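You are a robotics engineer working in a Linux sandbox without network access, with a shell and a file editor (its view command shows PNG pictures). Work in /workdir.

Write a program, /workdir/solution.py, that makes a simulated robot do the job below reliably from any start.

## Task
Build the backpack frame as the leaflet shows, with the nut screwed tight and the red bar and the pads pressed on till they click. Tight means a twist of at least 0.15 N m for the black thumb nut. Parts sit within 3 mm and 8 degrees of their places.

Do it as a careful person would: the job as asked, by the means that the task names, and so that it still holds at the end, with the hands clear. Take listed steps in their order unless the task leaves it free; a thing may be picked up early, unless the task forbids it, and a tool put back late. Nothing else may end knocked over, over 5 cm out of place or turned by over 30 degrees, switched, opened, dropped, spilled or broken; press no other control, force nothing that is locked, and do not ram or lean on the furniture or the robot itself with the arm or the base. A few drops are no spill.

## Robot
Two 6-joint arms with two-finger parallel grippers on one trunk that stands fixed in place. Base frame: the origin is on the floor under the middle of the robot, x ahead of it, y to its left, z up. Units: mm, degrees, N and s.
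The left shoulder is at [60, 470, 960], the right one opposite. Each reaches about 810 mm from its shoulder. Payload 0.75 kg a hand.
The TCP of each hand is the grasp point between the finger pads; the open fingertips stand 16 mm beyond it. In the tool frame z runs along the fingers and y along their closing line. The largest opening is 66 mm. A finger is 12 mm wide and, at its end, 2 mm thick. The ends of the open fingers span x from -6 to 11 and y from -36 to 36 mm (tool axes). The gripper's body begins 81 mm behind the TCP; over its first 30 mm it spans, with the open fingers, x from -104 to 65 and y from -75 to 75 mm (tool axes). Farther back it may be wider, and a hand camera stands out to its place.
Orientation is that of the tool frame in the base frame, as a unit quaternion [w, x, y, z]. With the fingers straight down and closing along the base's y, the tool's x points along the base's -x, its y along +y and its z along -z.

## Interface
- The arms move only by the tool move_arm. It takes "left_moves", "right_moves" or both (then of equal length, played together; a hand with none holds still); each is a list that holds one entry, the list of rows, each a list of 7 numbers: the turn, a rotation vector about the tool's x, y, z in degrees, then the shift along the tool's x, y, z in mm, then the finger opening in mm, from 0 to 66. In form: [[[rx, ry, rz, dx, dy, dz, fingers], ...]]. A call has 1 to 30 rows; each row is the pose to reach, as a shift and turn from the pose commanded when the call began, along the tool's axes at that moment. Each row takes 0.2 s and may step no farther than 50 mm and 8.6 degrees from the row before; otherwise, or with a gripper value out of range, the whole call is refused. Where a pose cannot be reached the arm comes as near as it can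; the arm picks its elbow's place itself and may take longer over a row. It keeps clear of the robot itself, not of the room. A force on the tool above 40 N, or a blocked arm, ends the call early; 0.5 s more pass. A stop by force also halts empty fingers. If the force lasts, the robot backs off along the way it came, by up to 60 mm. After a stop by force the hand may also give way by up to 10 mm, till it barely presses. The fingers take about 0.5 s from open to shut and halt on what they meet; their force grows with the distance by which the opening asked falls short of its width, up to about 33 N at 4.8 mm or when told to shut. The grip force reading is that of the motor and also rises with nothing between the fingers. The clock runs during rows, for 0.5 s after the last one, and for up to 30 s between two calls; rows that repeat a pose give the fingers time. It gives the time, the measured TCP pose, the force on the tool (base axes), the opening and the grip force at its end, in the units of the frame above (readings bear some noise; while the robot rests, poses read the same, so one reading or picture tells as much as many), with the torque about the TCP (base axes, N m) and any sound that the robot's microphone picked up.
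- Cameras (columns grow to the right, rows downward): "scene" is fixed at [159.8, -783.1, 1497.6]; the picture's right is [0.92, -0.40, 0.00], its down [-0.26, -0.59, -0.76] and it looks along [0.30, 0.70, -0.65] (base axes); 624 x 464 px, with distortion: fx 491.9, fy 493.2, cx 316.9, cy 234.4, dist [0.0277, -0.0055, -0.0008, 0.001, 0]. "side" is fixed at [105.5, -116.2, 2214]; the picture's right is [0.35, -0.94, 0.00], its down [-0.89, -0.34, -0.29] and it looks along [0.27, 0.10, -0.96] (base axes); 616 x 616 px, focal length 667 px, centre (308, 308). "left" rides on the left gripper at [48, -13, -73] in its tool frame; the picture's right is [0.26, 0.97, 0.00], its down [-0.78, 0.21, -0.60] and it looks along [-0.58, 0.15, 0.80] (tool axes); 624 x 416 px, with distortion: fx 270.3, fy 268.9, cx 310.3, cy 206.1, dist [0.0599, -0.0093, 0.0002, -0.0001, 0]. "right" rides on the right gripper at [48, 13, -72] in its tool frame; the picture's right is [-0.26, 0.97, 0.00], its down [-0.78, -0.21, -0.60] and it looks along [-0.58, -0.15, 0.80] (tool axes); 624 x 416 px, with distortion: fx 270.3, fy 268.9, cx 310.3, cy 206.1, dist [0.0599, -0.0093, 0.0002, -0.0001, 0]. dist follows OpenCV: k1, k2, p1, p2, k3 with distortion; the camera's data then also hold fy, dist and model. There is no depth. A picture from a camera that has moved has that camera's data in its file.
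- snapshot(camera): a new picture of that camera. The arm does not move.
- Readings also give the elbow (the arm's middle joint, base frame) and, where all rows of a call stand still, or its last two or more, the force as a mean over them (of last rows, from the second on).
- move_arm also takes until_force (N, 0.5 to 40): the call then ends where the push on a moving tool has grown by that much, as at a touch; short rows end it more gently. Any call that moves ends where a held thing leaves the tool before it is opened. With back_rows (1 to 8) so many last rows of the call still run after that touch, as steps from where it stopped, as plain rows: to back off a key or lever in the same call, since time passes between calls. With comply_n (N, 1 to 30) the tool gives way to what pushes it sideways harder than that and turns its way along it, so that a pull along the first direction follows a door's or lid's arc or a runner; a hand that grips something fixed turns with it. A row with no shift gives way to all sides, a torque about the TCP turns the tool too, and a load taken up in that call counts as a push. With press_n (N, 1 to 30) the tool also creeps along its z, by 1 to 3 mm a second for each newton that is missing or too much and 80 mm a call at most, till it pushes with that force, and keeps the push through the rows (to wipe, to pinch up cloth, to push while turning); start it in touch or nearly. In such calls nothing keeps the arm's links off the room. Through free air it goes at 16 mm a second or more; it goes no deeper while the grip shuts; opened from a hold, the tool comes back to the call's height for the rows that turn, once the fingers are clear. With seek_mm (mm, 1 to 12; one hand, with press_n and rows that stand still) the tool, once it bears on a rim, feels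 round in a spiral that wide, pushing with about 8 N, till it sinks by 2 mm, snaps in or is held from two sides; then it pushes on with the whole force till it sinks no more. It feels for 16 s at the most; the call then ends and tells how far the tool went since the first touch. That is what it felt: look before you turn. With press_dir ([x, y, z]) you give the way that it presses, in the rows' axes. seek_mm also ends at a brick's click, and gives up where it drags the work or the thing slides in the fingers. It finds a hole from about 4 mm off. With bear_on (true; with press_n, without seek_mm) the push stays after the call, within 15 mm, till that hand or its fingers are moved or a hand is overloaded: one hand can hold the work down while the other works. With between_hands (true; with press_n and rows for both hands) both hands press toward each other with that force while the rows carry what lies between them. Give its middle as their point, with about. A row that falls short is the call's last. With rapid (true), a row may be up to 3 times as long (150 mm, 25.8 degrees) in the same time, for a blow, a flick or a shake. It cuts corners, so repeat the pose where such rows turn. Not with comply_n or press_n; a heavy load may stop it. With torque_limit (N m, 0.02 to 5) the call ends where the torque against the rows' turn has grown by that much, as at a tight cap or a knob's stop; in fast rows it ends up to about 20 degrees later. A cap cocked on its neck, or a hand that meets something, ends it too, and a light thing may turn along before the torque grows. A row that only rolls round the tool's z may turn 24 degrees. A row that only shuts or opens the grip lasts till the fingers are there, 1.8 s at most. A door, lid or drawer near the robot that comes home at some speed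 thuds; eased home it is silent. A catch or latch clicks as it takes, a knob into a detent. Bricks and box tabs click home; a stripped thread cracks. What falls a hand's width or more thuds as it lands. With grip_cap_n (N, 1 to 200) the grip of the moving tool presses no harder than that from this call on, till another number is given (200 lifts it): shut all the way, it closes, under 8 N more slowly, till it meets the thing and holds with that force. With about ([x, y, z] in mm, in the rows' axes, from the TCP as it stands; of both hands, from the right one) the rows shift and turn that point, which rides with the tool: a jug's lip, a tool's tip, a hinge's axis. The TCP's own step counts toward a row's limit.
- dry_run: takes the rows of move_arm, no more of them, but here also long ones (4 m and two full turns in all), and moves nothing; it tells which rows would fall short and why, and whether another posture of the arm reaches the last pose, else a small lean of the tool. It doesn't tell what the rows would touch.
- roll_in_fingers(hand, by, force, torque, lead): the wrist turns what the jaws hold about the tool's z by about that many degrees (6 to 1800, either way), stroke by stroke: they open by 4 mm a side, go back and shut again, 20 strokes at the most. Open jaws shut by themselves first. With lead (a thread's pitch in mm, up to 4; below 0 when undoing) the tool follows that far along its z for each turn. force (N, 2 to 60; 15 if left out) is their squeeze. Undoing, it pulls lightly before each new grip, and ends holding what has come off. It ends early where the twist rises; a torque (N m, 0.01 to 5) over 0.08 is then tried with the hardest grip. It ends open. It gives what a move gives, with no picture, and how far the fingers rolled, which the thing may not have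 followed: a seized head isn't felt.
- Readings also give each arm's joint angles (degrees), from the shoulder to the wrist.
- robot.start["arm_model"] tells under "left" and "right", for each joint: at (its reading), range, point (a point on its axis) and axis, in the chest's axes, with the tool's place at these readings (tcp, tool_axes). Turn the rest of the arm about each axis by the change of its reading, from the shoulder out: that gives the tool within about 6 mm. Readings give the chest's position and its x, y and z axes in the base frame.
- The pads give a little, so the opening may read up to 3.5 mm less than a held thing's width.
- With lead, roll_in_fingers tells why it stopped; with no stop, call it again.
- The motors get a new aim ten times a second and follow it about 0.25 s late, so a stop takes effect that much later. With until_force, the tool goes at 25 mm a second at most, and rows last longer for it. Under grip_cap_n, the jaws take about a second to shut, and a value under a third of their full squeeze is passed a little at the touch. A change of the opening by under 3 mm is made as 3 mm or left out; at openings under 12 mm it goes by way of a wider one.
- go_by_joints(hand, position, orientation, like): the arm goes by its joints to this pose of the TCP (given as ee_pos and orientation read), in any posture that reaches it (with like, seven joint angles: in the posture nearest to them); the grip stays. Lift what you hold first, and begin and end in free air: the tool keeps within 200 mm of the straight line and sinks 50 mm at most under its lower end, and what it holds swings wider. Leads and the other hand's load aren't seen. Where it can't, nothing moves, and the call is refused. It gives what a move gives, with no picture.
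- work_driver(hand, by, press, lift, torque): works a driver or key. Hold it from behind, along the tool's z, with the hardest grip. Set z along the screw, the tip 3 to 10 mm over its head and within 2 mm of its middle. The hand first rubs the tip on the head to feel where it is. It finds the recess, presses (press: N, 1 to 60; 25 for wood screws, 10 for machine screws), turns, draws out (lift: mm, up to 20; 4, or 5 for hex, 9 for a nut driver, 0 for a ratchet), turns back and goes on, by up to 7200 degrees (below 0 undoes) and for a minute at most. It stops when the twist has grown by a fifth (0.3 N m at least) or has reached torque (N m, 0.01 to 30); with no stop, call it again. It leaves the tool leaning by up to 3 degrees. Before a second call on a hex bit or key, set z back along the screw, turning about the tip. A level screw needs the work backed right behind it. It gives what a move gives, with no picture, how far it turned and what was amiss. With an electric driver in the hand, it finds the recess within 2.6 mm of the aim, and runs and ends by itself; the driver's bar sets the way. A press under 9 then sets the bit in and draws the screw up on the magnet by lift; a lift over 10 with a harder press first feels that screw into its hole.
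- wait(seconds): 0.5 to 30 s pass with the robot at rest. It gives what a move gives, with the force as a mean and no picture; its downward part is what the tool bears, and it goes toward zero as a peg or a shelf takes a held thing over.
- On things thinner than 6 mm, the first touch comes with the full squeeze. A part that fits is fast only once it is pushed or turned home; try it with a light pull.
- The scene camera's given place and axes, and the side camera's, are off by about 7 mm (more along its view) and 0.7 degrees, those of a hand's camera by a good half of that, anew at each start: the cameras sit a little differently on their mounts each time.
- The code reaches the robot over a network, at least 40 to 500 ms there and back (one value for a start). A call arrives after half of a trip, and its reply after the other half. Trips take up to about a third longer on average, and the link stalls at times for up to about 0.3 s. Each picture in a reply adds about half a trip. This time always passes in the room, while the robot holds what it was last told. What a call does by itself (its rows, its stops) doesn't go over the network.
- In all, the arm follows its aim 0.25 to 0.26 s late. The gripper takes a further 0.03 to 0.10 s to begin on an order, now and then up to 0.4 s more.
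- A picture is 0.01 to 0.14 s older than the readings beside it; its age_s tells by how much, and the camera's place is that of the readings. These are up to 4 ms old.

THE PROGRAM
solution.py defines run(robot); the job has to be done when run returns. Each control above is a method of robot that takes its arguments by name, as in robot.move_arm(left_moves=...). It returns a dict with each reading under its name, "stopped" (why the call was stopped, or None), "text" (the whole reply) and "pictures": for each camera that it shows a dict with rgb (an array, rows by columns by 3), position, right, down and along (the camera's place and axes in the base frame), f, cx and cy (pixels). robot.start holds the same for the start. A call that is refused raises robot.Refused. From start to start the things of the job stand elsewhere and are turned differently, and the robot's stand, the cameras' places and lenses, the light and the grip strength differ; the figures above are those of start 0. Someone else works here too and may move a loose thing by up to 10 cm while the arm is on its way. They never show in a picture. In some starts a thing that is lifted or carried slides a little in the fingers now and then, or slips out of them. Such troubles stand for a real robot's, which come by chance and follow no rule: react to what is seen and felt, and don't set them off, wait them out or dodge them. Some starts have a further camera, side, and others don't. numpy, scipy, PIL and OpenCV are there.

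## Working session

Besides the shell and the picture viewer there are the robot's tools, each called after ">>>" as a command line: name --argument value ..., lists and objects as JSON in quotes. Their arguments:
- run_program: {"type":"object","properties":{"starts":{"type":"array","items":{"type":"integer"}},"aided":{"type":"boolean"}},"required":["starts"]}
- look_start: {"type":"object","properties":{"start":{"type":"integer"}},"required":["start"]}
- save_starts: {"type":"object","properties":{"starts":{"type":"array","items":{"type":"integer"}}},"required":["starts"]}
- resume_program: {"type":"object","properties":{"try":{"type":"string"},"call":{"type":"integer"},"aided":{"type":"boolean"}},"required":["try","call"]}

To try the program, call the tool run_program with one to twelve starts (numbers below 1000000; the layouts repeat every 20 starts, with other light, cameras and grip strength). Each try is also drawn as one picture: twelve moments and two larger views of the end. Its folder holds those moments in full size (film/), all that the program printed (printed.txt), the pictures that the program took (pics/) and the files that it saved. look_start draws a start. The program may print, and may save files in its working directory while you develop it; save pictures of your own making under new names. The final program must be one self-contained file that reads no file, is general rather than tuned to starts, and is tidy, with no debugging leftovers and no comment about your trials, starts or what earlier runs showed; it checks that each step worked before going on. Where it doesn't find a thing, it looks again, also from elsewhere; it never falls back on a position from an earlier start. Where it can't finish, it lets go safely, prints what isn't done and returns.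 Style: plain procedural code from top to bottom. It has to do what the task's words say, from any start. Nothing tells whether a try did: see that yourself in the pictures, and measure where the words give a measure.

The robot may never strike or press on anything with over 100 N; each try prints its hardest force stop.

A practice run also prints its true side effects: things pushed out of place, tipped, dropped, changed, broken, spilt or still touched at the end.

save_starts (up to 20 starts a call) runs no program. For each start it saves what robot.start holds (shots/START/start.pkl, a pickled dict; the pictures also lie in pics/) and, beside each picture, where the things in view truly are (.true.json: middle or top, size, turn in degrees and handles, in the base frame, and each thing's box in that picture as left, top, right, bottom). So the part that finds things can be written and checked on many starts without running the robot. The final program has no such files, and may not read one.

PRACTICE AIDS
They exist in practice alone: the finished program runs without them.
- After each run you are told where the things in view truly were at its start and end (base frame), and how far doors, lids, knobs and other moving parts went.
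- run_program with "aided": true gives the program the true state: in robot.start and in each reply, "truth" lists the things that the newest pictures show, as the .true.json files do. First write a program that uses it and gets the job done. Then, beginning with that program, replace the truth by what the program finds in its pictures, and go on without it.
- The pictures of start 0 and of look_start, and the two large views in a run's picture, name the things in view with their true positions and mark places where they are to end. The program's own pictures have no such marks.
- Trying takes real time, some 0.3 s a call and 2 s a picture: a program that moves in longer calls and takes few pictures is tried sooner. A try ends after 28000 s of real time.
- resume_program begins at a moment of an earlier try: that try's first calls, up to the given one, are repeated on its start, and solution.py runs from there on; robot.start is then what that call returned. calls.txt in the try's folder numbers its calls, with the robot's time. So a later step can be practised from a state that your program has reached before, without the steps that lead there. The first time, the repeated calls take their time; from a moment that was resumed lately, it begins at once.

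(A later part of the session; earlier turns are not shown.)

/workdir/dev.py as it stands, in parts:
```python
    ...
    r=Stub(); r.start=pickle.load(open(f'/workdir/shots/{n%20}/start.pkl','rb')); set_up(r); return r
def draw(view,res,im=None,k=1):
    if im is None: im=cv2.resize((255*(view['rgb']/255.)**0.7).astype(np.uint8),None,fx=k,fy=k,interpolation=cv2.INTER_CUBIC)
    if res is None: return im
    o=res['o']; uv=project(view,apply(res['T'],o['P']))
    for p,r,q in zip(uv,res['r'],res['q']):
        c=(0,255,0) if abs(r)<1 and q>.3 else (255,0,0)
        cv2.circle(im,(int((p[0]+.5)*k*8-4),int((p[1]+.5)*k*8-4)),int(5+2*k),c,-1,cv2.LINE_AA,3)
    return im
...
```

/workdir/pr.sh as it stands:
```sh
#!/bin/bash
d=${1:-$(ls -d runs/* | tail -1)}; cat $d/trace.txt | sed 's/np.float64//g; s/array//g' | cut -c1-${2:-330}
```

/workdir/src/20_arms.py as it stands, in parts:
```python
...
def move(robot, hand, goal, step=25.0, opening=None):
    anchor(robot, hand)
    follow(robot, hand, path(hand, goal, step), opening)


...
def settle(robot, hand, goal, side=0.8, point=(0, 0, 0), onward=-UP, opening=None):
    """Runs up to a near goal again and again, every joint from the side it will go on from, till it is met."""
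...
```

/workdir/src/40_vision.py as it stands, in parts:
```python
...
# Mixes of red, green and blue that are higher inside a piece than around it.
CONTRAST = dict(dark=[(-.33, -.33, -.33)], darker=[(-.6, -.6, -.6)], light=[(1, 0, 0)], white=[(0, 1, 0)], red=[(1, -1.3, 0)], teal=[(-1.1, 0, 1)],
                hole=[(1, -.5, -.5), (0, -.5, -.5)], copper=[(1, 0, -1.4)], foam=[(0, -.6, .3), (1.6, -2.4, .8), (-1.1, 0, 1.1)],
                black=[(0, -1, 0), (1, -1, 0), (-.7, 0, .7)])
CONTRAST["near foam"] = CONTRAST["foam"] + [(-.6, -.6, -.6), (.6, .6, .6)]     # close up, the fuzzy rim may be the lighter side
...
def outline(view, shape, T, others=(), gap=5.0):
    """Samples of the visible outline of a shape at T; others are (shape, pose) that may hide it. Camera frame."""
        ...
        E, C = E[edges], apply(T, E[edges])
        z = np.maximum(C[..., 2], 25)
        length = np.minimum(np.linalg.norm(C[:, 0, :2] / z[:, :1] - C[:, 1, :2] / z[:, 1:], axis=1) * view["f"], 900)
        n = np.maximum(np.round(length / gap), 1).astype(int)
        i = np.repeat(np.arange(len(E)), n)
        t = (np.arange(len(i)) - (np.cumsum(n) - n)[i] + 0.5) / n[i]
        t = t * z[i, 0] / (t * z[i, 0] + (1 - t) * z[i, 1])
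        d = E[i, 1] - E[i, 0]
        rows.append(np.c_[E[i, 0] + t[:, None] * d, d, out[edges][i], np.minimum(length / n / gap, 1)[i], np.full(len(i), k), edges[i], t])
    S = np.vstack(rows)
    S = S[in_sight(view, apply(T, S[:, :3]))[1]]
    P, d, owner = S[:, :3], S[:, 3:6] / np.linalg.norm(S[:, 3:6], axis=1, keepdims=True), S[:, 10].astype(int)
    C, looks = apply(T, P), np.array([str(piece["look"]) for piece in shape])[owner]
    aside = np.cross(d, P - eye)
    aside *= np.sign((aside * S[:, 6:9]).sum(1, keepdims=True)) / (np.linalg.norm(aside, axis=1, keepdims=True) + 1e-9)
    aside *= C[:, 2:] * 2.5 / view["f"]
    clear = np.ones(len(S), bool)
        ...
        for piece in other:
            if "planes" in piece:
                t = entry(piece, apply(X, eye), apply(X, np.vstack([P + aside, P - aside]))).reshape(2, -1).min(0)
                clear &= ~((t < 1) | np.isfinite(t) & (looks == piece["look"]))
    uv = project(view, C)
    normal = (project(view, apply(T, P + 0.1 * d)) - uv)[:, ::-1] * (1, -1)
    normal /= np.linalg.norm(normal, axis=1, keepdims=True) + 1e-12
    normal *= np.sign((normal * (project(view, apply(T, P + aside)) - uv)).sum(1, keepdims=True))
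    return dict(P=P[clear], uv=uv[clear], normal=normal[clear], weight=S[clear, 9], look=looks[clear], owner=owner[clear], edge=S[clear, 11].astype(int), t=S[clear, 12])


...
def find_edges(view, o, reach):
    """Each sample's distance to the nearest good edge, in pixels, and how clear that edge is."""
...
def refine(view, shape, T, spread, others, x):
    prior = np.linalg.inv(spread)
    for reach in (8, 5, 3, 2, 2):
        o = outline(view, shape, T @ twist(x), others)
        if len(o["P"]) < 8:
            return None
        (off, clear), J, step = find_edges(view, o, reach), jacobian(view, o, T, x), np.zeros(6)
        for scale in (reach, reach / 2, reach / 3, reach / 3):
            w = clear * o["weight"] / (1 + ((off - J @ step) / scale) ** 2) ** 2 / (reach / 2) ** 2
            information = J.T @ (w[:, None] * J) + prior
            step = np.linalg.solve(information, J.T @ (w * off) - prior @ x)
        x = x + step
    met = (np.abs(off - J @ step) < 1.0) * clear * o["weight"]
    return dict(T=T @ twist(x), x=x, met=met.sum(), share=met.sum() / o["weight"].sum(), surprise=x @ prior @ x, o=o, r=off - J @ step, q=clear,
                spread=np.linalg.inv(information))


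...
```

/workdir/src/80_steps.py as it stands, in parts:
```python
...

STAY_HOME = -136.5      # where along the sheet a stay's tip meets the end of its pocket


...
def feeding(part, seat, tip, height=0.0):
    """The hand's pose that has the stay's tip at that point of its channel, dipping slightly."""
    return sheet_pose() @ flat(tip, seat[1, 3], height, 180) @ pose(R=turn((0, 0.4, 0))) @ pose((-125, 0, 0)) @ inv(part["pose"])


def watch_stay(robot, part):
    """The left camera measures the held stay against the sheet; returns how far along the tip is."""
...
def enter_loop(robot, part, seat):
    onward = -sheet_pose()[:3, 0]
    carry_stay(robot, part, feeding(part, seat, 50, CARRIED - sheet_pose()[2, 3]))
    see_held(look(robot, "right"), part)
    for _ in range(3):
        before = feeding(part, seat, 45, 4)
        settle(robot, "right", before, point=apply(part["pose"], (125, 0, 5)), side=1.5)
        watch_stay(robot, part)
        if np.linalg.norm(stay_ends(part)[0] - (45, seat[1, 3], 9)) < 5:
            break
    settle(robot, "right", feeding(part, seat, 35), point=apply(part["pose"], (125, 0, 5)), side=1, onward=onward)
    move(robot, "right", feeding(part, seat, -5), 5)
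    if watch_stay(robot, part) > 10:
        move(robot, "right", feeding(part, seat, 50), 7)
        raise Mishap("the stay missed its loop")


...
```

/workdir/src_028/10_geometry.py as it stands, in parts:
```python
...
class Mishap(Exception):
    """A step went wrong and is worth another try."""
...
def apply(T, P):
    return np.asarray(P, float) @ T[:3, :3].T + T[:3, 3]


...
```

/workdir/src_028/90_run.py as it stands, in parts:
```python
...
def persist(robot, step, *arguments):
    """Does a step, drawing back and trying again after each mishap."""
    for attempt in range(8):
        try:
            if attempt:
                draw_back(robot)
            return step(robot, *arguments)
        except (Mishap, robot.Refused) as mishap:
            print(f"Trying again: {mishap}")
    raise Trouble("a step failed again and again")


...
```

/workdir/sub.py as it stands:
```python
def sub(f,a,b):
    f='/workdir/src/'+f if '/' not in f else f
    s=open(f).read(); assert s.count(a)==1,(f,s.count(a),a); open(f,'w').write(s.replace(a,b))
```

>>> resume_program --try "035_start66" --call 43 --aided true

```text
start 66: the program ran to its end; ended at 459 s after 197 calls; force stops 0; side effects: frame stay is still touched; picture: runs/038_start66/film.png
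truly, at the start (base frame, mm): frame stay middle [554.0, -297.0, 761.0], turned 107.0 degrees; frame stay middle [572.0, -354.0, 761.0], turned 107.0 degrees; teal hip plate middle [580.0, 400.0, 758.0], turned -90.0 degrees; red top bar middle [596.0, 326.0, 756.0], turned 77.0 degrees; black thumb nut middle [461.0, 337.0, 754.0], turned -48.0 degrees; shoulder pad middle [448.0, 403.0, 757.0], turned -90.0 degrees; shoulder pad middle [377.0, 370.0, 757.0], turned -23.0 degrees; lumbar pad middle [381.0, 283.0, 759.0], turned 175.0 degrees; pad board middle [520.0, 355.0, 748.0], turned -90.0 degrees; backpack frame sheet middle [520.0, 80.0, 755.0], turned -90.0 degrees
truly, at the end (base frame, mm): frame stay middle [443.0, -67.0, 749.0], turned 176.0 degrees; frame stay middle [572.0, -354.0, 761.0], turned 107.0 degrees; teal hip plate middle [580.0, 400.0, 758.0], turned -90.0 degrees; red top bar middle [596.0, 326.0, 756.0], turned 77.0 degrees; black thumb nut middle [461.0, 337.0, 754.0], turned -48.0 degrees; shoulder pad middle [448.0, 403.0, 757.0], turned -90.0 degrees; shoulder pad middle [377.0, 370.0, 757.0], turned -23.0 degrees; lumbar pad middle [381.0, 283.0, 759.0], turned 175.0 degrees; backpack frame sheet middle [516.0, 102.0, 755.0], turned -94.0 degrees; pad board middle [520.0, 355.0, 748.0], turned -90.0 degrees; stay board middle [563.0, -327.0, 750.0], turned -73.0 degrees; leaflet middle [778.0, 24.0, 873.0], turned -100.0 degrees; lining middle [876.0, 387.0, 759.0], its own corners [[847.0, 448.0, 741.0], [773.0, 326.0, 752.0], [960.0, 383.0, 741.0], [882.0, 506.0, 741.0]], 30% lying open
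```

```bash
cd /workdir; ./pr.sh runs/038_start66 200 | grep -E "RESULT|settled|by readings|held|Trace|Error"
```

```text
   59 held True 45 1.00 [-1.4  0.5 -1.9  0.0  1.0  0.1] X [-84.4   0.5  51.9] [-20.9  -0.0] w 8.5 | 
settled [ 35.3 -62.2   5.0] [285.3 -61.9   6.6]
by readings [ -3.0 -59.5   5.7] [247.0 -60.0   7.4]
RESULT (-5,) 2 0 [-12.3   3.2   0.0   0.0   0.0  -1.3]
   75 held True 49 1.00 [-0.7 -1.1  1.8 -0.0 -0.2 -0.2] X [-84.2  -0.2  52.4] [-20.6  -0.0] w 8.5 | 
settled [ 35.1 -63.1   4.4] [285.0 -62.5   6.9]
by readings [ -6.5 -62.4   5.4] [243.5 -62.4   6.3]
RESULT (25, 15, 5, -5) 5 0 [ 0.1  0.0 -0.0  0.0  0.0 -0.0]
   92 held True 49 1.00 [ 0.1 -1.2  1.2 -0.0  0.1  0.2] X [-84.3  -0.2  52.1] [-20.4  -0.0] w 8.5 | 
settled [ 35.4 -62.7   6.6] [285.4 -63.2   8.0]
by readings [ -5.6 -63.1   4.1] [244.4 -62.3   7.5]
RESULT (-5,) 5 1.2 [ 0.0  0.0 -0.0  0.0  0.0 -0.0]
   107 held True 51 1.00 [ 0.1 -1.4  2.1 -0.0 -0.2  0.1] X [-84.7  -0.3  51.3] [-20.0  -0.0] w 8.5 | 
settled [ 34.5 -61.6   4.3] [284.5 -61.7   5.7]
by readings [ -4.2 -62.8   4.2] [245.8 -62.1   7.2]
RESULT (-5,) 5 0 [-0.0 -0.0 -0.0  0.0  0.0 -0.0]
   118 held True 49 1.00 [ 0.3 -1.3  1.3 -0.0 -0.0  0.3] X [-84.9  -0.2  50.6] [-19.6  -0.0] w 8.5 | 
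settled [ 34.8 -60.8   5.0] [284.8 -61.9   5.6]
by readings [ -2.8 -60.4   4.1] [247.2 -60.8   7.0]
RESULT (-5,) 2 0 [-5.6 -0.1 -0.0  0.0  0.0 -1.1]
   134 held True 51 1.00 [-0.3 -2.1  2.0 -0.0 -0.3  0.3] X [-85.2  -0.1  49.6] [-19.2  -0.0] w 8.5 | 
settled [ 34.4 -63.2   4.7] [284.4 -62.5   6.7]
by readings [ -4.8 -61.9   6.4] [245.2 -62.3   7.2]
RESULT (25, 15, 5, -5) 5 0 [-3.8  0.5 -0.0  0.0  0.0 -0.7]
   154 held True 51 1.00 [-0.5 -1.9  1.6 -0.0  0.5  0.2] X [-85.0  -0.1  49.7] [-19.3  -0.0] w 8.5 | 
settled [ 35.5 -62.2   5.8] [285.5 -62.2   6.5]
by readings [ -4.1 -61.9   4.9] [245.8 -62.5   7.7]
RESULT (-5,) 5 1.2 [-0.0  0.0 -0.0  0.0  0.0  0.0]
   172 held True 51 1.00 [ 0.4 -1.5  2.7 -0.0 -0.5 -0.2] X [-85.8  -0.1  48.7] [-18.5  -0.0] w 8.5 | 
settled [ 35.0 -61.6   4.9] [285.0 -62.2   5.5]
by readings [ -2.5 -62.7   3.5] [247.5 -62.3   7.8]
RESULT (-5,) 5 0 [-1.3  0.4  0.0  0.0  0.0 -0.2]
   186 held True 52 1.00 [-1.1 -1.8  3.3 -0.0 -0.6 -0.1] X [-86.1  -0.3  47.6] [-17.9  -0.0] w 8.5 | 
settled [ 34.8 -62.6   4.2] [284.8 -62.1   6.6]
by readings [ -2.4 -59.9   4.1] [247.6 -59.6   7.0]
RESULT (-5,) 2 0 [-5.9  1.8 -0.0  0.0  0.0 -0.8]
   198 held True 52 1.00 [-0.5 -2.1  1.8 -0.0  0.0  0.3] X [-86.1  -0.3  47.3] [-17.8  -0.0] w 8.5 | 
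settled [ 34.2 -62.7   4.6] [284.2 -62.4   6.4]
by readings [ -4.7 -60.5   5.9] [245.3 -62.6   6.9]
RESULT (25, 15, 5, -5) 5 0 [-14.2   3.7  -0.0   0.0   0.0  -1.3]
   213 held True 53 1.00 [ 0.0 -1.6  2.0 -0.0 -0.1  0.2] X [-86.5  -0.5  46.7] [-17.4  -0.0] w 8.5 | 
settled [ 34.6 -62.9   5.7] [284.6 -62.5   7.5]
by readings [ -4.0 -63.5   5.2] [245.9 -62.8   7.7]
RESULT (-5,) 5 1.2 [ 0.0 -0.0 -0.0  0.0  0.0  0.0]
   232 held True 53 1.00 [ 0.3 -1.7  2.2 -0.0  0.0  0.2] X [-86.7  -0.4  46.2] [-17.1  -0.0] w 8.5 | 
settled [ 36.0 -62.2   5.9] [286.0 -62.5   6.2]
by readings [ -2.7 -60.6   3.9] [247.3 -62.0   7.3]
RESULT (-5,) 5 0 [-0.0  0.0 -0.0  0.0  0.0  0.0]
```

```bash
cd /workdir; python - <<'EOF'
from sub import sub
sub('80_steps.py','''    settle(robot, "right", feeding(part, seat, 35), point=apply(part["pose"], (125, 0, 5)), side=1, onward=onward)
    move(robot, "right", feeding(part, seat, -5), 5)
    if watch_stay(robot, part) > 10:
        move(robot, "right", feeding(part, seat, 50), 7)
        raise Mishap("the stay missed its loop")
''','''    settle(robot, "right", feeding(part, seat, 35, AFLOAT), point=apply(part["pose"], (125, 0, 5)), side=1, onward=onward)
    for _ in range(3):
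        move(robot, "right", feeding(part, seat, -5, AFLOAT), 5)
        tip = watch_stay(robot, part)
        if tip < 10:
            return
        if tip > LOOP_MOUTH - 2:
            break
    move(robot, "right", feeding(part, seat, 50, AFLOAT), 7)
    raise Mishap("the stay missed its loop")
''')
sub('80_steps.py','''STAY_HOME = -136.5      # where along the sheet a stay's tip meets the end of its pocket
''','''LOOP_MOUTH = 22.0       # where along the sheet a stay's tip enters its loop
STAY_HOME = -136.5      # and where it meets the end of its pocket
AFLOAT = 1.2            # the tip enters this high above the sheet, which it would otherwise drag along
''')
sub('90_run.py','for attempt in range(8):','for attempt in range(10):')
EOF
./pr.sh runs/035_start63 200 | grep -B14 -A22 "did not drop"; ./pr.sh runs/035_start61 200 | grep -B3 -A12 "Trying"
```

```text
   188 sheet True 298 0.98 [ 0.0 -1.6 -0.6 -0.1  0.0  0.7] -> [ 430.9   66.8  743.4 -147.5] [425, 71, 755]/-147/0
   191 again plate 167 1.00 [-0.8 -0.7 -0.1  0.2  0.2  0.0] 1.1 [ 604.0  369.6  756.2]/1.0/0.3 | [598, 373, 758]/-89/0
   194 grip miss [ 0.6  1.0  0.1] open 64 lean 0 w 46.6 q5 -13
   196 held True 175 1.00 [-0.5 -0.1 -0.1  0.9 -0.2 -0.1] X [ 3.2 -0.1 11.8] [ 0.1 -0.9] w 46.6 | [597, 373, 800]/-89/1
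   199 sheet True 102 0.88 [-0.1  0.2 -0.2  0.0 -0.0 -0.0] -> [ 431.0   66.8  743.3 -147.5] [425, 71, 755]/-147/0
   199 held True 169 0.99 [ 0.1 -0.1 -3.7 -0.7  0.1  0.1] X [ 3.1 -0.2 15.4] [-0.0 -0.2] w 46.6 | [495, 116, 789]/-147/1
      off [-0.7  0.9 30.2 -0.8 -0.1  0.2]
   204 sheet True 108 0.87 [-0.2 -0.1 -0.1  0.0  0.0 -0.1] -> [ 431.1   67.0  743.3 -147.6] [425, 71, 755]/-147/0
   204 held True 170 0.99 [-0.0 -0.0  0.1 -0.2  0.0  0.0] X [ 3.1 -0.2 15.4] [-0.1 -0.0] w 46.6 | [494, 115, 777]/-147/0
      off [-0.3 -0.6 18.6 -0.0 -0.1  0.3]
   207 sheet True 110 0.87 [-0.1 -0.0 -0.3  0.0 -0.0 -0.0] -> [ 431.1   67.1  743.2 -147.6] [425, 71, 755]/-147/0
   207 held True 171 1.00 [-0.0 -0.0  0.0  0.0  0.0  0.0] X [ 3.1 -0.2 15.4] [-0.1 -0.0] w 46.6 | [494, 115, 767]/-147/0
      off [-0.7 -0.4  8.4  0.2 -0.1  0.4]
   212 lowered [ 1.6  0.1  7.2  0.1 -0.3  0.3] F [-9.4  8.2 16.5] q5 17
Trying again: the plate did not drop over its key
   214 held True 161 0.96 [ 0.7 -0.0 -2.1  0.2  2.7 -0.1] X [ 2.5 -0.2 17.5] [-2.7 -0.2] w 46.6 | [496, 111, 795]/-148/2
   216 sheet True 105 0.90 [ 0.4 -0.8 -0.5 -0.0 -0.0  0.3] -> [ 430.5   67.4  743.1 -147.4] [425, 71, 755]/-147/0
   216 held True 163 0.97 [-0.0  0.0  0.0 -0.0 -0.0  0.0] X [ 2.5 -0.2 17.5] [-2.7 -0.2] w 46.6 | [496, 115, 792]/-147/0
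      off [ 1.3  0.6 33.0  0.1  0.1 -0.0]
   218 sheet True 105 0.86 [ 0.1  0.0  0.1  0.0  0.0  0.1] -> [ 430.4   67.4  743.1 -147.3] [425, 71, 755]/-147/0
   218 held True 167 0.99 [-0.0 -0.0  0.0 -0.1  0.0  0.0] X [ 2.5 -0.2 17.4] [-2.8 -0.1] w 46.6 | [495, 116, 778]/-147/0
      off [-0.2  0.5 19.6  0.0  0.2  0.1]
   221 sheet True 97 0.76 [-0.2 -0.4  0.0 -0.0 -0.0  0.2] -> [ 430.4   67.7  743.1 -147.1] [425, 71, 755]/-147/0
   221 held True 168 0.99 [-0.0  0.0 -0.0  0.2 -0.0  0.0] X [ 2.5 -0.2 17.4] [-2.7 -0.2] w 46.6 | [494, 116, 767]/-147/0
      off [ 0.4  0.1  7.9 -0.0  0.2 -0.3]
   226 lowered [ 1.0  0.0  0.5  0.2 -0.1 -0.2] F [ 1.5 -0.5  7.0] q5 18
   226 release [-82.0   1.0  13.5]/89.8/0.2
   230 sheet True 152 0.98 [ 0.2  0.2 -0.3  0.0 -0.0 -0.3] -> [ 430.3   67.4  743.0 -147.4] [425, 71, 755]/-147/0
   230 seated 134 1.00 [-0.9  0.1  0.5  0.2  0.5  0.2] [ 0.1  0.1  1.1  0.4  0.4  0.1] | [494, 115, 759]/-147/0
==== nut
checkpoint job4 230 t 452.1
   233 again nut 46 0.98 [-1.4 -1.3  1.7 -4.5  0.4 -0.0] 2.6 [ 501.9  247.6  749.3]/-0.5/1.3 | [496, 251, 754]/126/0
   237 grip miss [ 0.7  1.9  0.2] open 41 lean 0 w 24.4 q5 3
   239 held True 36 0.89 [-0.2 -0.0 -1.3  0.3  3.0 -0.0] X [ 1.5 -0.0 18.6] [-2.5 -0.3] w 24.4 | [496, 251, 796]/125/0
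   241 sheet True 136 0.95 [ 0.0  0.3  0.1 -0.0 -0.0 -0.1] -> [ 430.5   67.2  743.0 -147.5] [425, 71, 755]/-147/0
   241 held True 36 0.88 [ 0.1 -0.1  0.1 -0.9 -1.3  0.0] X [ 1.3 -0.2 18.6] [-1.2  0.7] w 24.4 | [493, 116, 795]/8/0
      off [ 0.3 -0.8 26.9 -0.9  1.4 -0.1]
   401 sheet True 242 0.89 [-0.2  0.1  0.3  0.1  0.0 -0.0] -> [ 434.0   41.0  743.0 -133.5] [432, 37, 755]/-134/0
   406 grip miss [ 0.1  0.1  0.4] open 32 lean 0 w 19.3 q5 102
   411 sheet True 230 0.93 [-0.1  0.3 -0.1 -0.0  0.0 -0.0] -> [ 426.0   50.5  743.0 -152.7] [424, 46, 755]/-153/0
Trying again: the shoulder pad is not where it was
  survey left 2 
     shoulder pad [ 379.3  425.8  745.5]/-179.8/0.8 0.90 
     shoulder pad [ 389.0  332.5  747.5]/87.5/1.4 0.86
   422 again shoulder pad 70 0.90 [ 0.6  0.5  0.8  0.3 -0.9  0.2] 1.1 [ 388.5  333.1  748.3]/87.6/2.1 | [391, 329, 757]/-93/0 [382, 424, 749]/-1/0
   427 grip miss [ 0.8  0.9  0.3] open 48 lean 0 w 31.1 q5 73
   429 held True 142 0.94 [-0.1 -0.0 -1.4 -0.4  1.5 -0.1] X [  2.7   0.0  21.2] [ 0.2 -0.4] w 31.1 | [390, 328, 799]/-93/0 [382, 424, 749]/-1/0
   431 sheet True 122 1.00 [-0.1  0.2 -0.2 -0.0 -0.0 -0.0] -> [ 426.1   50.3  743.0 -152.8] [424, 46, 755]/-153/0
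   431 held True 135 0.90 [ 0.0  0.2  0.1 -0.0 -0.9 -0.2] X [ 2.8 -0.2 21.1] [-0.7 -0.4] w 31.1 | [381, -6, 798]/26/0 [382, 424, 749]/-1/0
      off [-0.1  1.1 46.1 -0.4 -0.8 -0.3]
   439 sheet True 88 0.95 [-0.0 -0.2  0.0  0.0  0.0  0.1] -> [ 426.0   50.4  743.0 -152.7] [424, 46, 755]/-153/0
   439 held True 126 0.83 [-0.0 -0.1  0.1  0.4 -0.0  0.4] X [ 2.7 -0.1 21.0] [-0.7 -0.1] w 31.1 | [381, -6, 765]/26/1 [382, 424, 749]/-1/0
      off [ 0.2  0.1 13.4  0.5 -0.1  0.2]
```

```bash
cd /workdir; python - <<'EOF'
from sub import sub
sub('40_vision.py',''' np.minimum(length / n / gap, 1)[i], np.full(len(i), k), edges[i], t])''',''' np.minimum(length / n / gap, 1)[i], np.full(len(i), k)])''')
sub('40_vision.py',''' look=looks[clear], owner=owner[clear], edge=S[clear, 11].astype(int), t=S[clear, 12])''',''' look=looks[clear])''')
sub('40_vision.py','''surprise=x @ prior @ x, o=o, r=off - J @ step, q=clear,
''','''surprise=x @ prior @ x,
''')
sub('40_vision.py','''CONTRAST = dict(dark=[(-.33, -.33, -.33)], darker=[(-.6, -.6, -.6)], light=[(1, 0, 0)], white=[(0, 1, 0)], red=[(1, -1.3, 0)], teal=[(-1.1, 0, 1)],
                hole=[(1, -.5, -.5), (0, -.5, -.5)], copper=[(1, 0, -1.4)], foam=[(0, -.6, .3), (1.6, -2.4, .8), (-1.1, 0, 1.1)],
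                black=[(0, -1, 0), (1, -1, 0), (-.7, 0, .7)])''','''CONTRAST = dict(dark=[(-.33, -.33, -.33)], darker=[(-.6, -.6, -.6)], light=[(1, 0, 0)], white=[(0, 1, 0)], red=[(1, -1.3, 0)],
                teal=[(-1.1, 0, 1)], hole=[(1, -.5, -.5), (0, -.5, -.5)], copper=[(1, 0, -1.4)],
                foam=[(0, -.6, .3), (1.6, -2.4, .8), (-1.1, 0, 1.1)], black=[(0, -1, 0), (1, -1, 0), (-.7, 0, .7)])''')
s=open('dev.py').read()
s=s.replace("o=res['o']; uv=","o=res['o'] if 'o' in res else res['_o'](); uv=")
s=s.replace("def draw(view,res","""_refine=refine
def refine(view,shape,T,spread,others,x):
    r=_refine(view,shape,T,spread,others,x)
    if r:
        o=outline(view,shape,r['T'],others)
        if len(o['P']): off,q=find_edges(view,o,2); r.update(o=o,r=off,q=q)
    return r
def draw(view,res""")
open('dev.py','w').write(s)
EOF
./mk.sh none.py; cp -r src src_039
```

```text
(no output)
```

>>> run_program --starts '[68,69,70,72,74,75,76,77]' --aided true

```text
start 68: the program ran to its end; ended at 1008 s after 534 calls; force stops 0; side effects: none; picture: runs/039_start68/film.png
truly, at the start (base frame, mm): frame stay middle [557.0, -279.0, 761.0], turned 78.0 degrees; frame stay middle [545.0, -338.0, 761.0], turned 78.0 degrees; teal hip plate middle [630.0, 400.0, 758.0], turned -90.0 degrees; red top bar middle [635.0, 315.0, 756.0], turned -90.0 degrees; black thumb nut middle [518.0, 293.0, 754.0], turned 90.0 degrees; shoulder pad middle [498.0, 403.0, 757.0], turned -90.0 degrees; shoulder pad middle [411.0, 471.0, 753.0], turned 101.0 degrees; lumbar pad middle [427.0, 272.0, 759.0], turned 96.0 degrees; backpack frame sheet middle [570.0, 80.0, 755.0], turned -90.0 degrees; pad board middle [570.0, 355.0, 748.0], turned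 -90.0 degrees
truly, at the end (base frame, mm): frame stay middle [501.0, 85.0, 749.0], turned 179.0 degrees; frame stay middle [625.0, 84.0, 749.0], turned 180.0 degrees; teal hip plate middle [563.0, 156.0, 759.0], turned -91.0 degrees; red top bar middle [562.0, -48.0, 752.0], turned -90.0 degrees; black thumb nut middle [564.0, 156.0, 768.0], turned -115.0 degrees; shoulder pad middle [589.0, 12.0, 753.0], turned 89.0 degrees; shoulder pad middle [535.0, 12.0, 753.0], turned -91.0 degrees; lumbar pad middle [563.0, 92.0, 755.0], turned 90.0 degrees; stay board middle [551.0, -310.0, 750.0], turned -102.0 degrees; pad board middle [570.0, 355.0, 748.0], turned -90.0 degrees; backpack frame sheet middle [563.0, 74.0, 755.0], turned -91.0 degrees; teal cord lock barrel middle [710.0, -645.0, 764.0], turned -90.0 degrees
The frame is built.

start 69: the program ran to its end; ended at 871 s after 449 calls; force stops 0; side effects: none; picture: runs/039_start69/film.png
truly, at the start (base frame, mm): frame stay middle [505.0, -336.0, 761.0], turned 101.0 degrees; frame stay middle [516.0, -395.0, 761.0], turned 101.0 degrees; teal hip plate middle [532.0, 360.0, 758.0], turned -89.0 degrees; red top bar middle [538.0, 275.0, 756.0], turned -89.0 degrees; black thumb nut middle [440.0, 205.0, 746.0], turned -180.0 degrees; shoulder pad middle [400.0, 361.0, 757.0], turned -89.0 degrees; shoulder pad middle [319.0, 331.0, 757.0], turned 177.0 degrees; lumbar pad middle [318.0, 218.0, 758.0], turned 142.0 degrees; backpack frame sheet middle [470.0, 30.0, 755.0], turned -90.0 degrees; pad board middle [472.0, 314.0, 748.0], turned -89.0 degrees; stay board middle [511.0, -366.0, 750.0], turned -79.0 degrees; leaflet middle [757.0, -33.0, 873.0], turned -91.0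 degrees
truly, at the end (base frame, mm): frame stay middle [403.0, 37.0, 749.0], turned 180.0 degrees; frame stay middle [527.0, 35.0, 749.0], turned 179.0 degrees; teal hip plate middle [466.0, 107.0, 759.0], turned -91.0 degrees; red top bar middle [463.0, -97.0, 752.0], turned -91.0 degrees; black thumb nut middle [466.0, 107.0, 768.0], turned 26.0 degrees; shoulder pad middle [437.0, -37.0, 753.0], turned 89.0 degrees; shoulder pad middle [491.0, -38.0, 753.0], turned -91.0 degrees; lumbar pad middle [465.0, 43.0, 755.0], turned -91.0 degrees; pad board middle [472.0, 314.0, 748.0], turned -89.0 degrees; stay board middle [511.0, -366.0, 750.0], turned -79.0 degrees; teal cord lock barrel middle [610.0, -695.0, 764.0], turned -90.0 degrees; backpack frame sheet middle [465.0, 25.0, 755.0], turned -91.0 degrees
The frame is built.

start 70: the program ran to its end; ended at 1024 s after 501 calls; force stops 0; side effects: none; picture: runs/039_start70/film.png
truly, at the start (base frame, mm): frame stay middle [501.0, -360.0, 761.0], turned 103.0 degrees; frame stay middle [514.0, -419.0, 761.0], turned 103.0 degrees; teal hip plate middle [530.0, 350.0, 758.0], turned -90.0 degrees; red top bar middle [547.0, 244.0, 756.0], turned 95.0 degrees; black thumb nut middle [413.0, 286.0, 754.0], turned -169.0 degrees; shoulder pad middle [398.0, 353.0, 757.0], turned -90.0 degrees; shoulder pad middle [306.0, 343.0, 755.0], turned 174.0 degrees; lumbar pad middle [330.0, 254.0, 759.0], turned 74.0 degrees; pad board middle [470.0, 305.0, 748.0], turned -90.0 degrees; backpack frame sheet middle [470.0, 30.0, 755.0], turned -90.0 degrees
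truly, at the end (base frame, mm): frame stay middle [401.0, 34.0, 749.0], turned 180.0 degrees; frame stay middle [526.0, 37.0, 749.0], turned -180.0 degrees; teal hip plate middle [463.0, 108.0, 759.0], turned -91.0 degrees; red top bar middle [463.0, -97.0, 752.0], turned -90.0 degrees; black thumb nut middle [463.0, 107.0, 768.0], turned -18.0 degrees; shoulder pad middle [436.0, -37.0, 753.0], turned 90.0 degrees; shoulder pad middle [490.0, -37.0, 753.0], turned -90.0 degrees; lumbar pad middle [463.0, 43.0, 755.0], turned 90.0 degrees; stay board middle [508.0, -390.0, 750.0], turned -77.0 degrees; pad board middle [470.0, 305.0, 748.0], turned -90.0 degrees; teal cord lock barrel middle [610.0, -695.0, 764.0], turned -90.0 degrees; backpack frame sheet middle [463.0, 25.0, 755.0], turned -90.0 degrees
Trying again: the stay missed its loop
Trying again: the stay missed its loop
Trying again: the stay missed its loop
The frame is built.

start 72: the program ran to its end; ended at 833 s after 467 calls; force stops 0; side effects: none; picture: runs/039_start72/film.png
truly, at the start (base frame, mm): frame stay middle [558.0, -375.0, 761.0], turned 70.0 degrees; frame stay middle [538.0, -431.0, 761.0], turned 70.0 degrees; teal hip plate middle [530.0, 350.0, 758.0], turned -90.0 degrees; red top bar middle [535.0, 265.0, 756.0], turned -90.0 degrees; black thumb nut middle [418.0, 243.0, 754.0], turned 90.0 degrees; shoulder pad middle [404.0, 376.0, 757.0], turned -115.0 degrees; shoulder pad middle [322.0, 179.0, 749.0], turned -42.0 degrees; lumbar pad middle [310.0, 271.0, 758.0], turned 83.0 degrees; pad board middle [470.0, 305.0, 748.0], turned -90.0 degrees; backpack frame sheet middle [470.0, 30.0, 755.0], turned -90.0 degrees; leaflet middle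 [755.0, -42.0, 873.0], turned -88.0 degrees
truly, at the end (base frame, mm): frame stay middle [407.0, 44.0, 749.0], turned 179.0 degrees; frame stay middle [531.0, 42.0, 749.0], turned 179.0 degrees; teal hip plate middle [469.0, 113.0, 759.0], turned -91.0 degrees; red top bar middle [466.0, -90.0, 752.0], turned -91.0 degrees; black thumb nut middle [470.0, 114.0, 768.0], turned -122.0 degrees; shoulder pad middle [440.0, -30.0, 753.0], turned -91.0 degrees; shoulder pad middle [494.0, -31.0, 753.0], turned 89.0 degrees; lumbar pad middle [469.0, 50.0, 755.0], turned 89.0 degrees; pad board middle [470.0, 305.0, 748.0], turned -90.0 degrees; stay board middle [547.0, -405.0, 750.0], turned -110.0 degrees; teal cord lock barrel middle [610.0, -695.0, 764.0], turned -90.0 degrees; backpack frame sheet middle [468.0, 32.0, 755.0], turned -91.0 degrees
Trying again: the fingers did not close as they should
The frame is built.

start 74: the program ran to its end; ended at 851 s after 486 calls; force stops 0; side effects: none; picture: runs/039_start74/film.png
truly, at the start (base frame, mm): frame stay middle [569.0, -334.0, 761.0], turned 75.0 degrees; frame stay middle [554.0, -392.0, 761.0], turned 75.0 degrees; teal hip plate middle [630.0, 350.0, 758.0], turned -90.0 degrees; red top bar middle [524.0, 283.0, 756.0], turned 92.0 degrees; black thumb nut middle [626.0, 211.0, 752.0], turned 82.0 degrees; shoulder pad middle [498.0, 353.0, 757.0], turned -90.0 degrees; shoulder pad middle [497.0, 432.0, 749.0], turned -15.0 degrees; lumbar pad middle [417.0, 210.0, 757.0], turned -105.0 degrees; pad board middle [570.0, 305.0, 748.0], turned -90.0 degrees; backpack frame sheet middle [570.0, 30.0, 755.0], turned -90.0 degrees; stay board middle [561.0, -364.0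, 750.0], turned -105.0 degrees
truly, at the end (base frame, mm): frame stay middle [505.0, 37.0, 749.0], turned 179.0 degrees; frame stay middle [630.0, 35.0, 749.0], turned 179.0 degrees; teal hip plate middle [569.0, 107.0, 759.0], turned -92.0 degrees; red top bar middle [564.0, -97.0, 752.0], turned -91.0 degrees; black thumb nut middle [569.0, 107.0, 768.0], turned 164.0 degrees; shoulder pad middle [592.0, -38.0, 753.0], turned 88.0 degrees; shoulder pad middle [538.0, -37.0, 753.0], turned 89.0 degrees; lumbar pad middle [567.0, 43.0, 755.0], turned -91.0 degrees; stay board middle [562.0, -364.0, 750.0], turned -105.0 degrees; pad board middle [570.0, 305.0, 748.0], turned -90.0 degrees; backpack frame sheet middle [567.0, 25.0, 755.0], turned -91.0 degrees
Trying again: the nut cannot be fitted as it is held
The frame is built.

start 75: the program ran to its end; ended at 848 s after 475 calls; force stops 0; side effects: none; picture: runs/039_start75/film.png
truly, at the start (base frame, mm): frame stay middle [551.0, -286.0, 761.0], turned 66.0 degrees; frame stay middle [526.0, -340.0, 761.0], turned 66.0 degrees; teal hip plate middle [588.0, 471.0, 758.0], turned -91.0 degrees; red top bar middle [592.0, 386.0, 756.0], turned -91.0 degrees; black thumb nut middle [507.0, 331.0, 752.0], turned -142.0 degrees; shoulder pad middle [456.0, 476.0, 757.0], turned -91.0 degrees; shoulder pad middle [377.0, 467.0, 757.0], turned 163.0 degrees; lumbar pad middle [407.0, 381.0, 759.0], turned -1.0 degrees; pad board middle [528.0, 427.0, 748.0], turned -91.0 degrees; backpack frame sheet middle [520.0, 130.0, 755.0], turned -90.0 degrees
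truly, at the end (base frame, mm): frame stay middle [458.0, 139.0, 749.0], turned 180.0 degrees; frame stay middle [581.0, 138.0, 749.0], turned 180.0 degrees; teal hip plate middle [519.0, 209.0, 759.0], turned -90.0 degrees; red top bar middle [519.0, 5.0, 752.0], turned -90.0 degrees; black thumb nut middle [520.0, 209.0, 768.0], turned 60.0 degrees; shoulder pad middle [492.0, 65.0, 753.0], turned -91.0 degrees; shoulder pad middle [546.0, 65.0, 753.0], turned 89.0 degrees; lumbar pad middle [519.0, 145.0, 755.0], turned 90.0 degrees; pad board middle [528.0, 427.0, 748.0], turned -91.0 degrees; stay board middle [538.0, -314.0, 750.0], turned -114.0 degrees; backpack frame sheet middle [519.0, 127.0, 755.0], turned -90.0 degrees; teal cord lock barrel middle [660.0, -595.0, 764.0], turned -90.0 degrees; red cord lock barrel middle [720.0, -595.0, 764.0], turned -90.0 degrees; barrel block middle [720.0, -595.0, 746.0], turned -90.0 degrees
The frame is built.

start 76: the program ran to its end; ended at 858 s after 476 calls; force stops 0; side effects: none; picture: runs/039_start76/film.png
truly, at the start (base frame, mm): frame stay middle [511.0, -371.0, 761.0], turned 83.0 degrees; frame stay middle [504.0, -430.0, 761.0], turned 83.0 degrees; teal hip plate middle [530.0, 350.0, 758.0], turned -90.0 degrees; red top bar middle [535.0, 265.0, 756.0], turned -90.0 degrees; black thumb nut middle [476.0, 219.0, 754.0], turned -75.0 degrees; shoulder pad middle [398.0, 353.0, 757.0], turned -90.0 degrees; shoulder pad middle [303.0, 368.0, 755.0], turned -62.0 degrees; lumbar pad middle [370.0, 244.0, 759.0], turned 17.0 degrees; backpack frame sheet middle [470.0, 30.0, 755.0], turned -90.0 degrees; pad board middle [470.0, 305.0, 748.0], turned -90.0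 degrees; leaflet middle [751.0, -68.0, 873.0], turned -85.0 degrees
truly, at the end (base frame, mm): frame stay middle [400.0, 39.0, 749.0], turned 180.0 degrees; frame stay middle [524.0, 38.0, 749.0], turned 180.0 degrees; teal hip plate middle [463.0, 109.0, 759.0], turned -91.0 degrees; red top bar middle [461.0, -95.0, 752.0], turned -91.0 degrees; black thumb nut middle [463.0, 109.0, 768.0], turned 74.0 degrees; shoulder pad middle [489.0, -35.0, 753.0], turned 89.0 degrees; shoulder pad middle [435.0, -34.0, 753.0], turned 90.0 degrees; lumbar pad middle [463.0, 45.0, 755.0], turned 90.0 degrees; pad board middle [470.0, 305.0, 748.0], turned -90.0 degrees; stay board middle [508.0, -402.0, 750.0], turned -97.0 degrees; teal cord lock barrel middle [610.0, -695.0, 764.0], turned -90.0 degrees; backpack frame sheet middle [462.0, 27.0, 755.0], turned -91.0 degrees; red cord lock barrel middle [670.0, -695.0, 764.0], turned -90.0 degrees
The frame is built.

start 77: the program ran to its end; ended at 930 s after 472 calls; force stops 0; side effects: none; picture: runs/039_start77/film.png
truly, at the start (base frame, mm): frame stay middle [546.0, -338.0, 761.0], turned 106.0 degrees; frame stay middle [562.0, -396.0, 761.0], turned 106.0 degrees; teal hip plate middle [586.0, 374.0, 758.0], turned -92.0 degrees; red top bar middle [587.0, 288.0, 756.0], turned -92.0 degrees; black thumb nut middle [548.0, 242.0, 754.0], turned 78.0 degrees; shoulder pad middle [454.0, 382.0, 757.0], turned -92.0 degrees; shoulder pad middle [382.0, 183.0, 749.0], turned -178.0 degrees; lumbar pad middle [374.0, 403.0, 759.0], turned -168.0 degrees; pad board middle [524.0, 331.0, 748.0], turned -92.0 degrees; backpack frame sheet middle [520.0, 30.0, 755.0], turned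 -90.0 degrees
truly, at the end (base frame, mm): frame stay middle [449.0, 44.0, 749.0], turned 177.0 degrees; frame stay middle [573.0, 37.0, 749.0], turned 177.0 degrees; teal hip plate middle [514.0, 111.0, 759.0], turned -94.0 degrees; red top bar middle [502.0, -92.0, 752.0], turned -93.0 degrees; black thumb nut middle [514.0, 112.0, 768.0], turned -133.0 degrees; shoulder pad middle [479.0, -30.0, 753.0], turned 87.0 degrees; shoulder pad middle [533.0, -34.0, 753.0], turned -94.0 degrees; lumbar pad middle [511.0, 48.0, 755.0], turned -93.0 degrees; pad board middle [524.0, 331.0, 748.0], turned -92.0 degrees; stay board middle [554.0, -368.0, 750.0], turned -74.0 degrees; backpack frame sheet middle [509.0, 30.0, 755.0], turned -93.0 degrees; teal cord lock barrel middle [660.0, -695.0, 764.0], turned -90.0 degrees
The frame is built.
```

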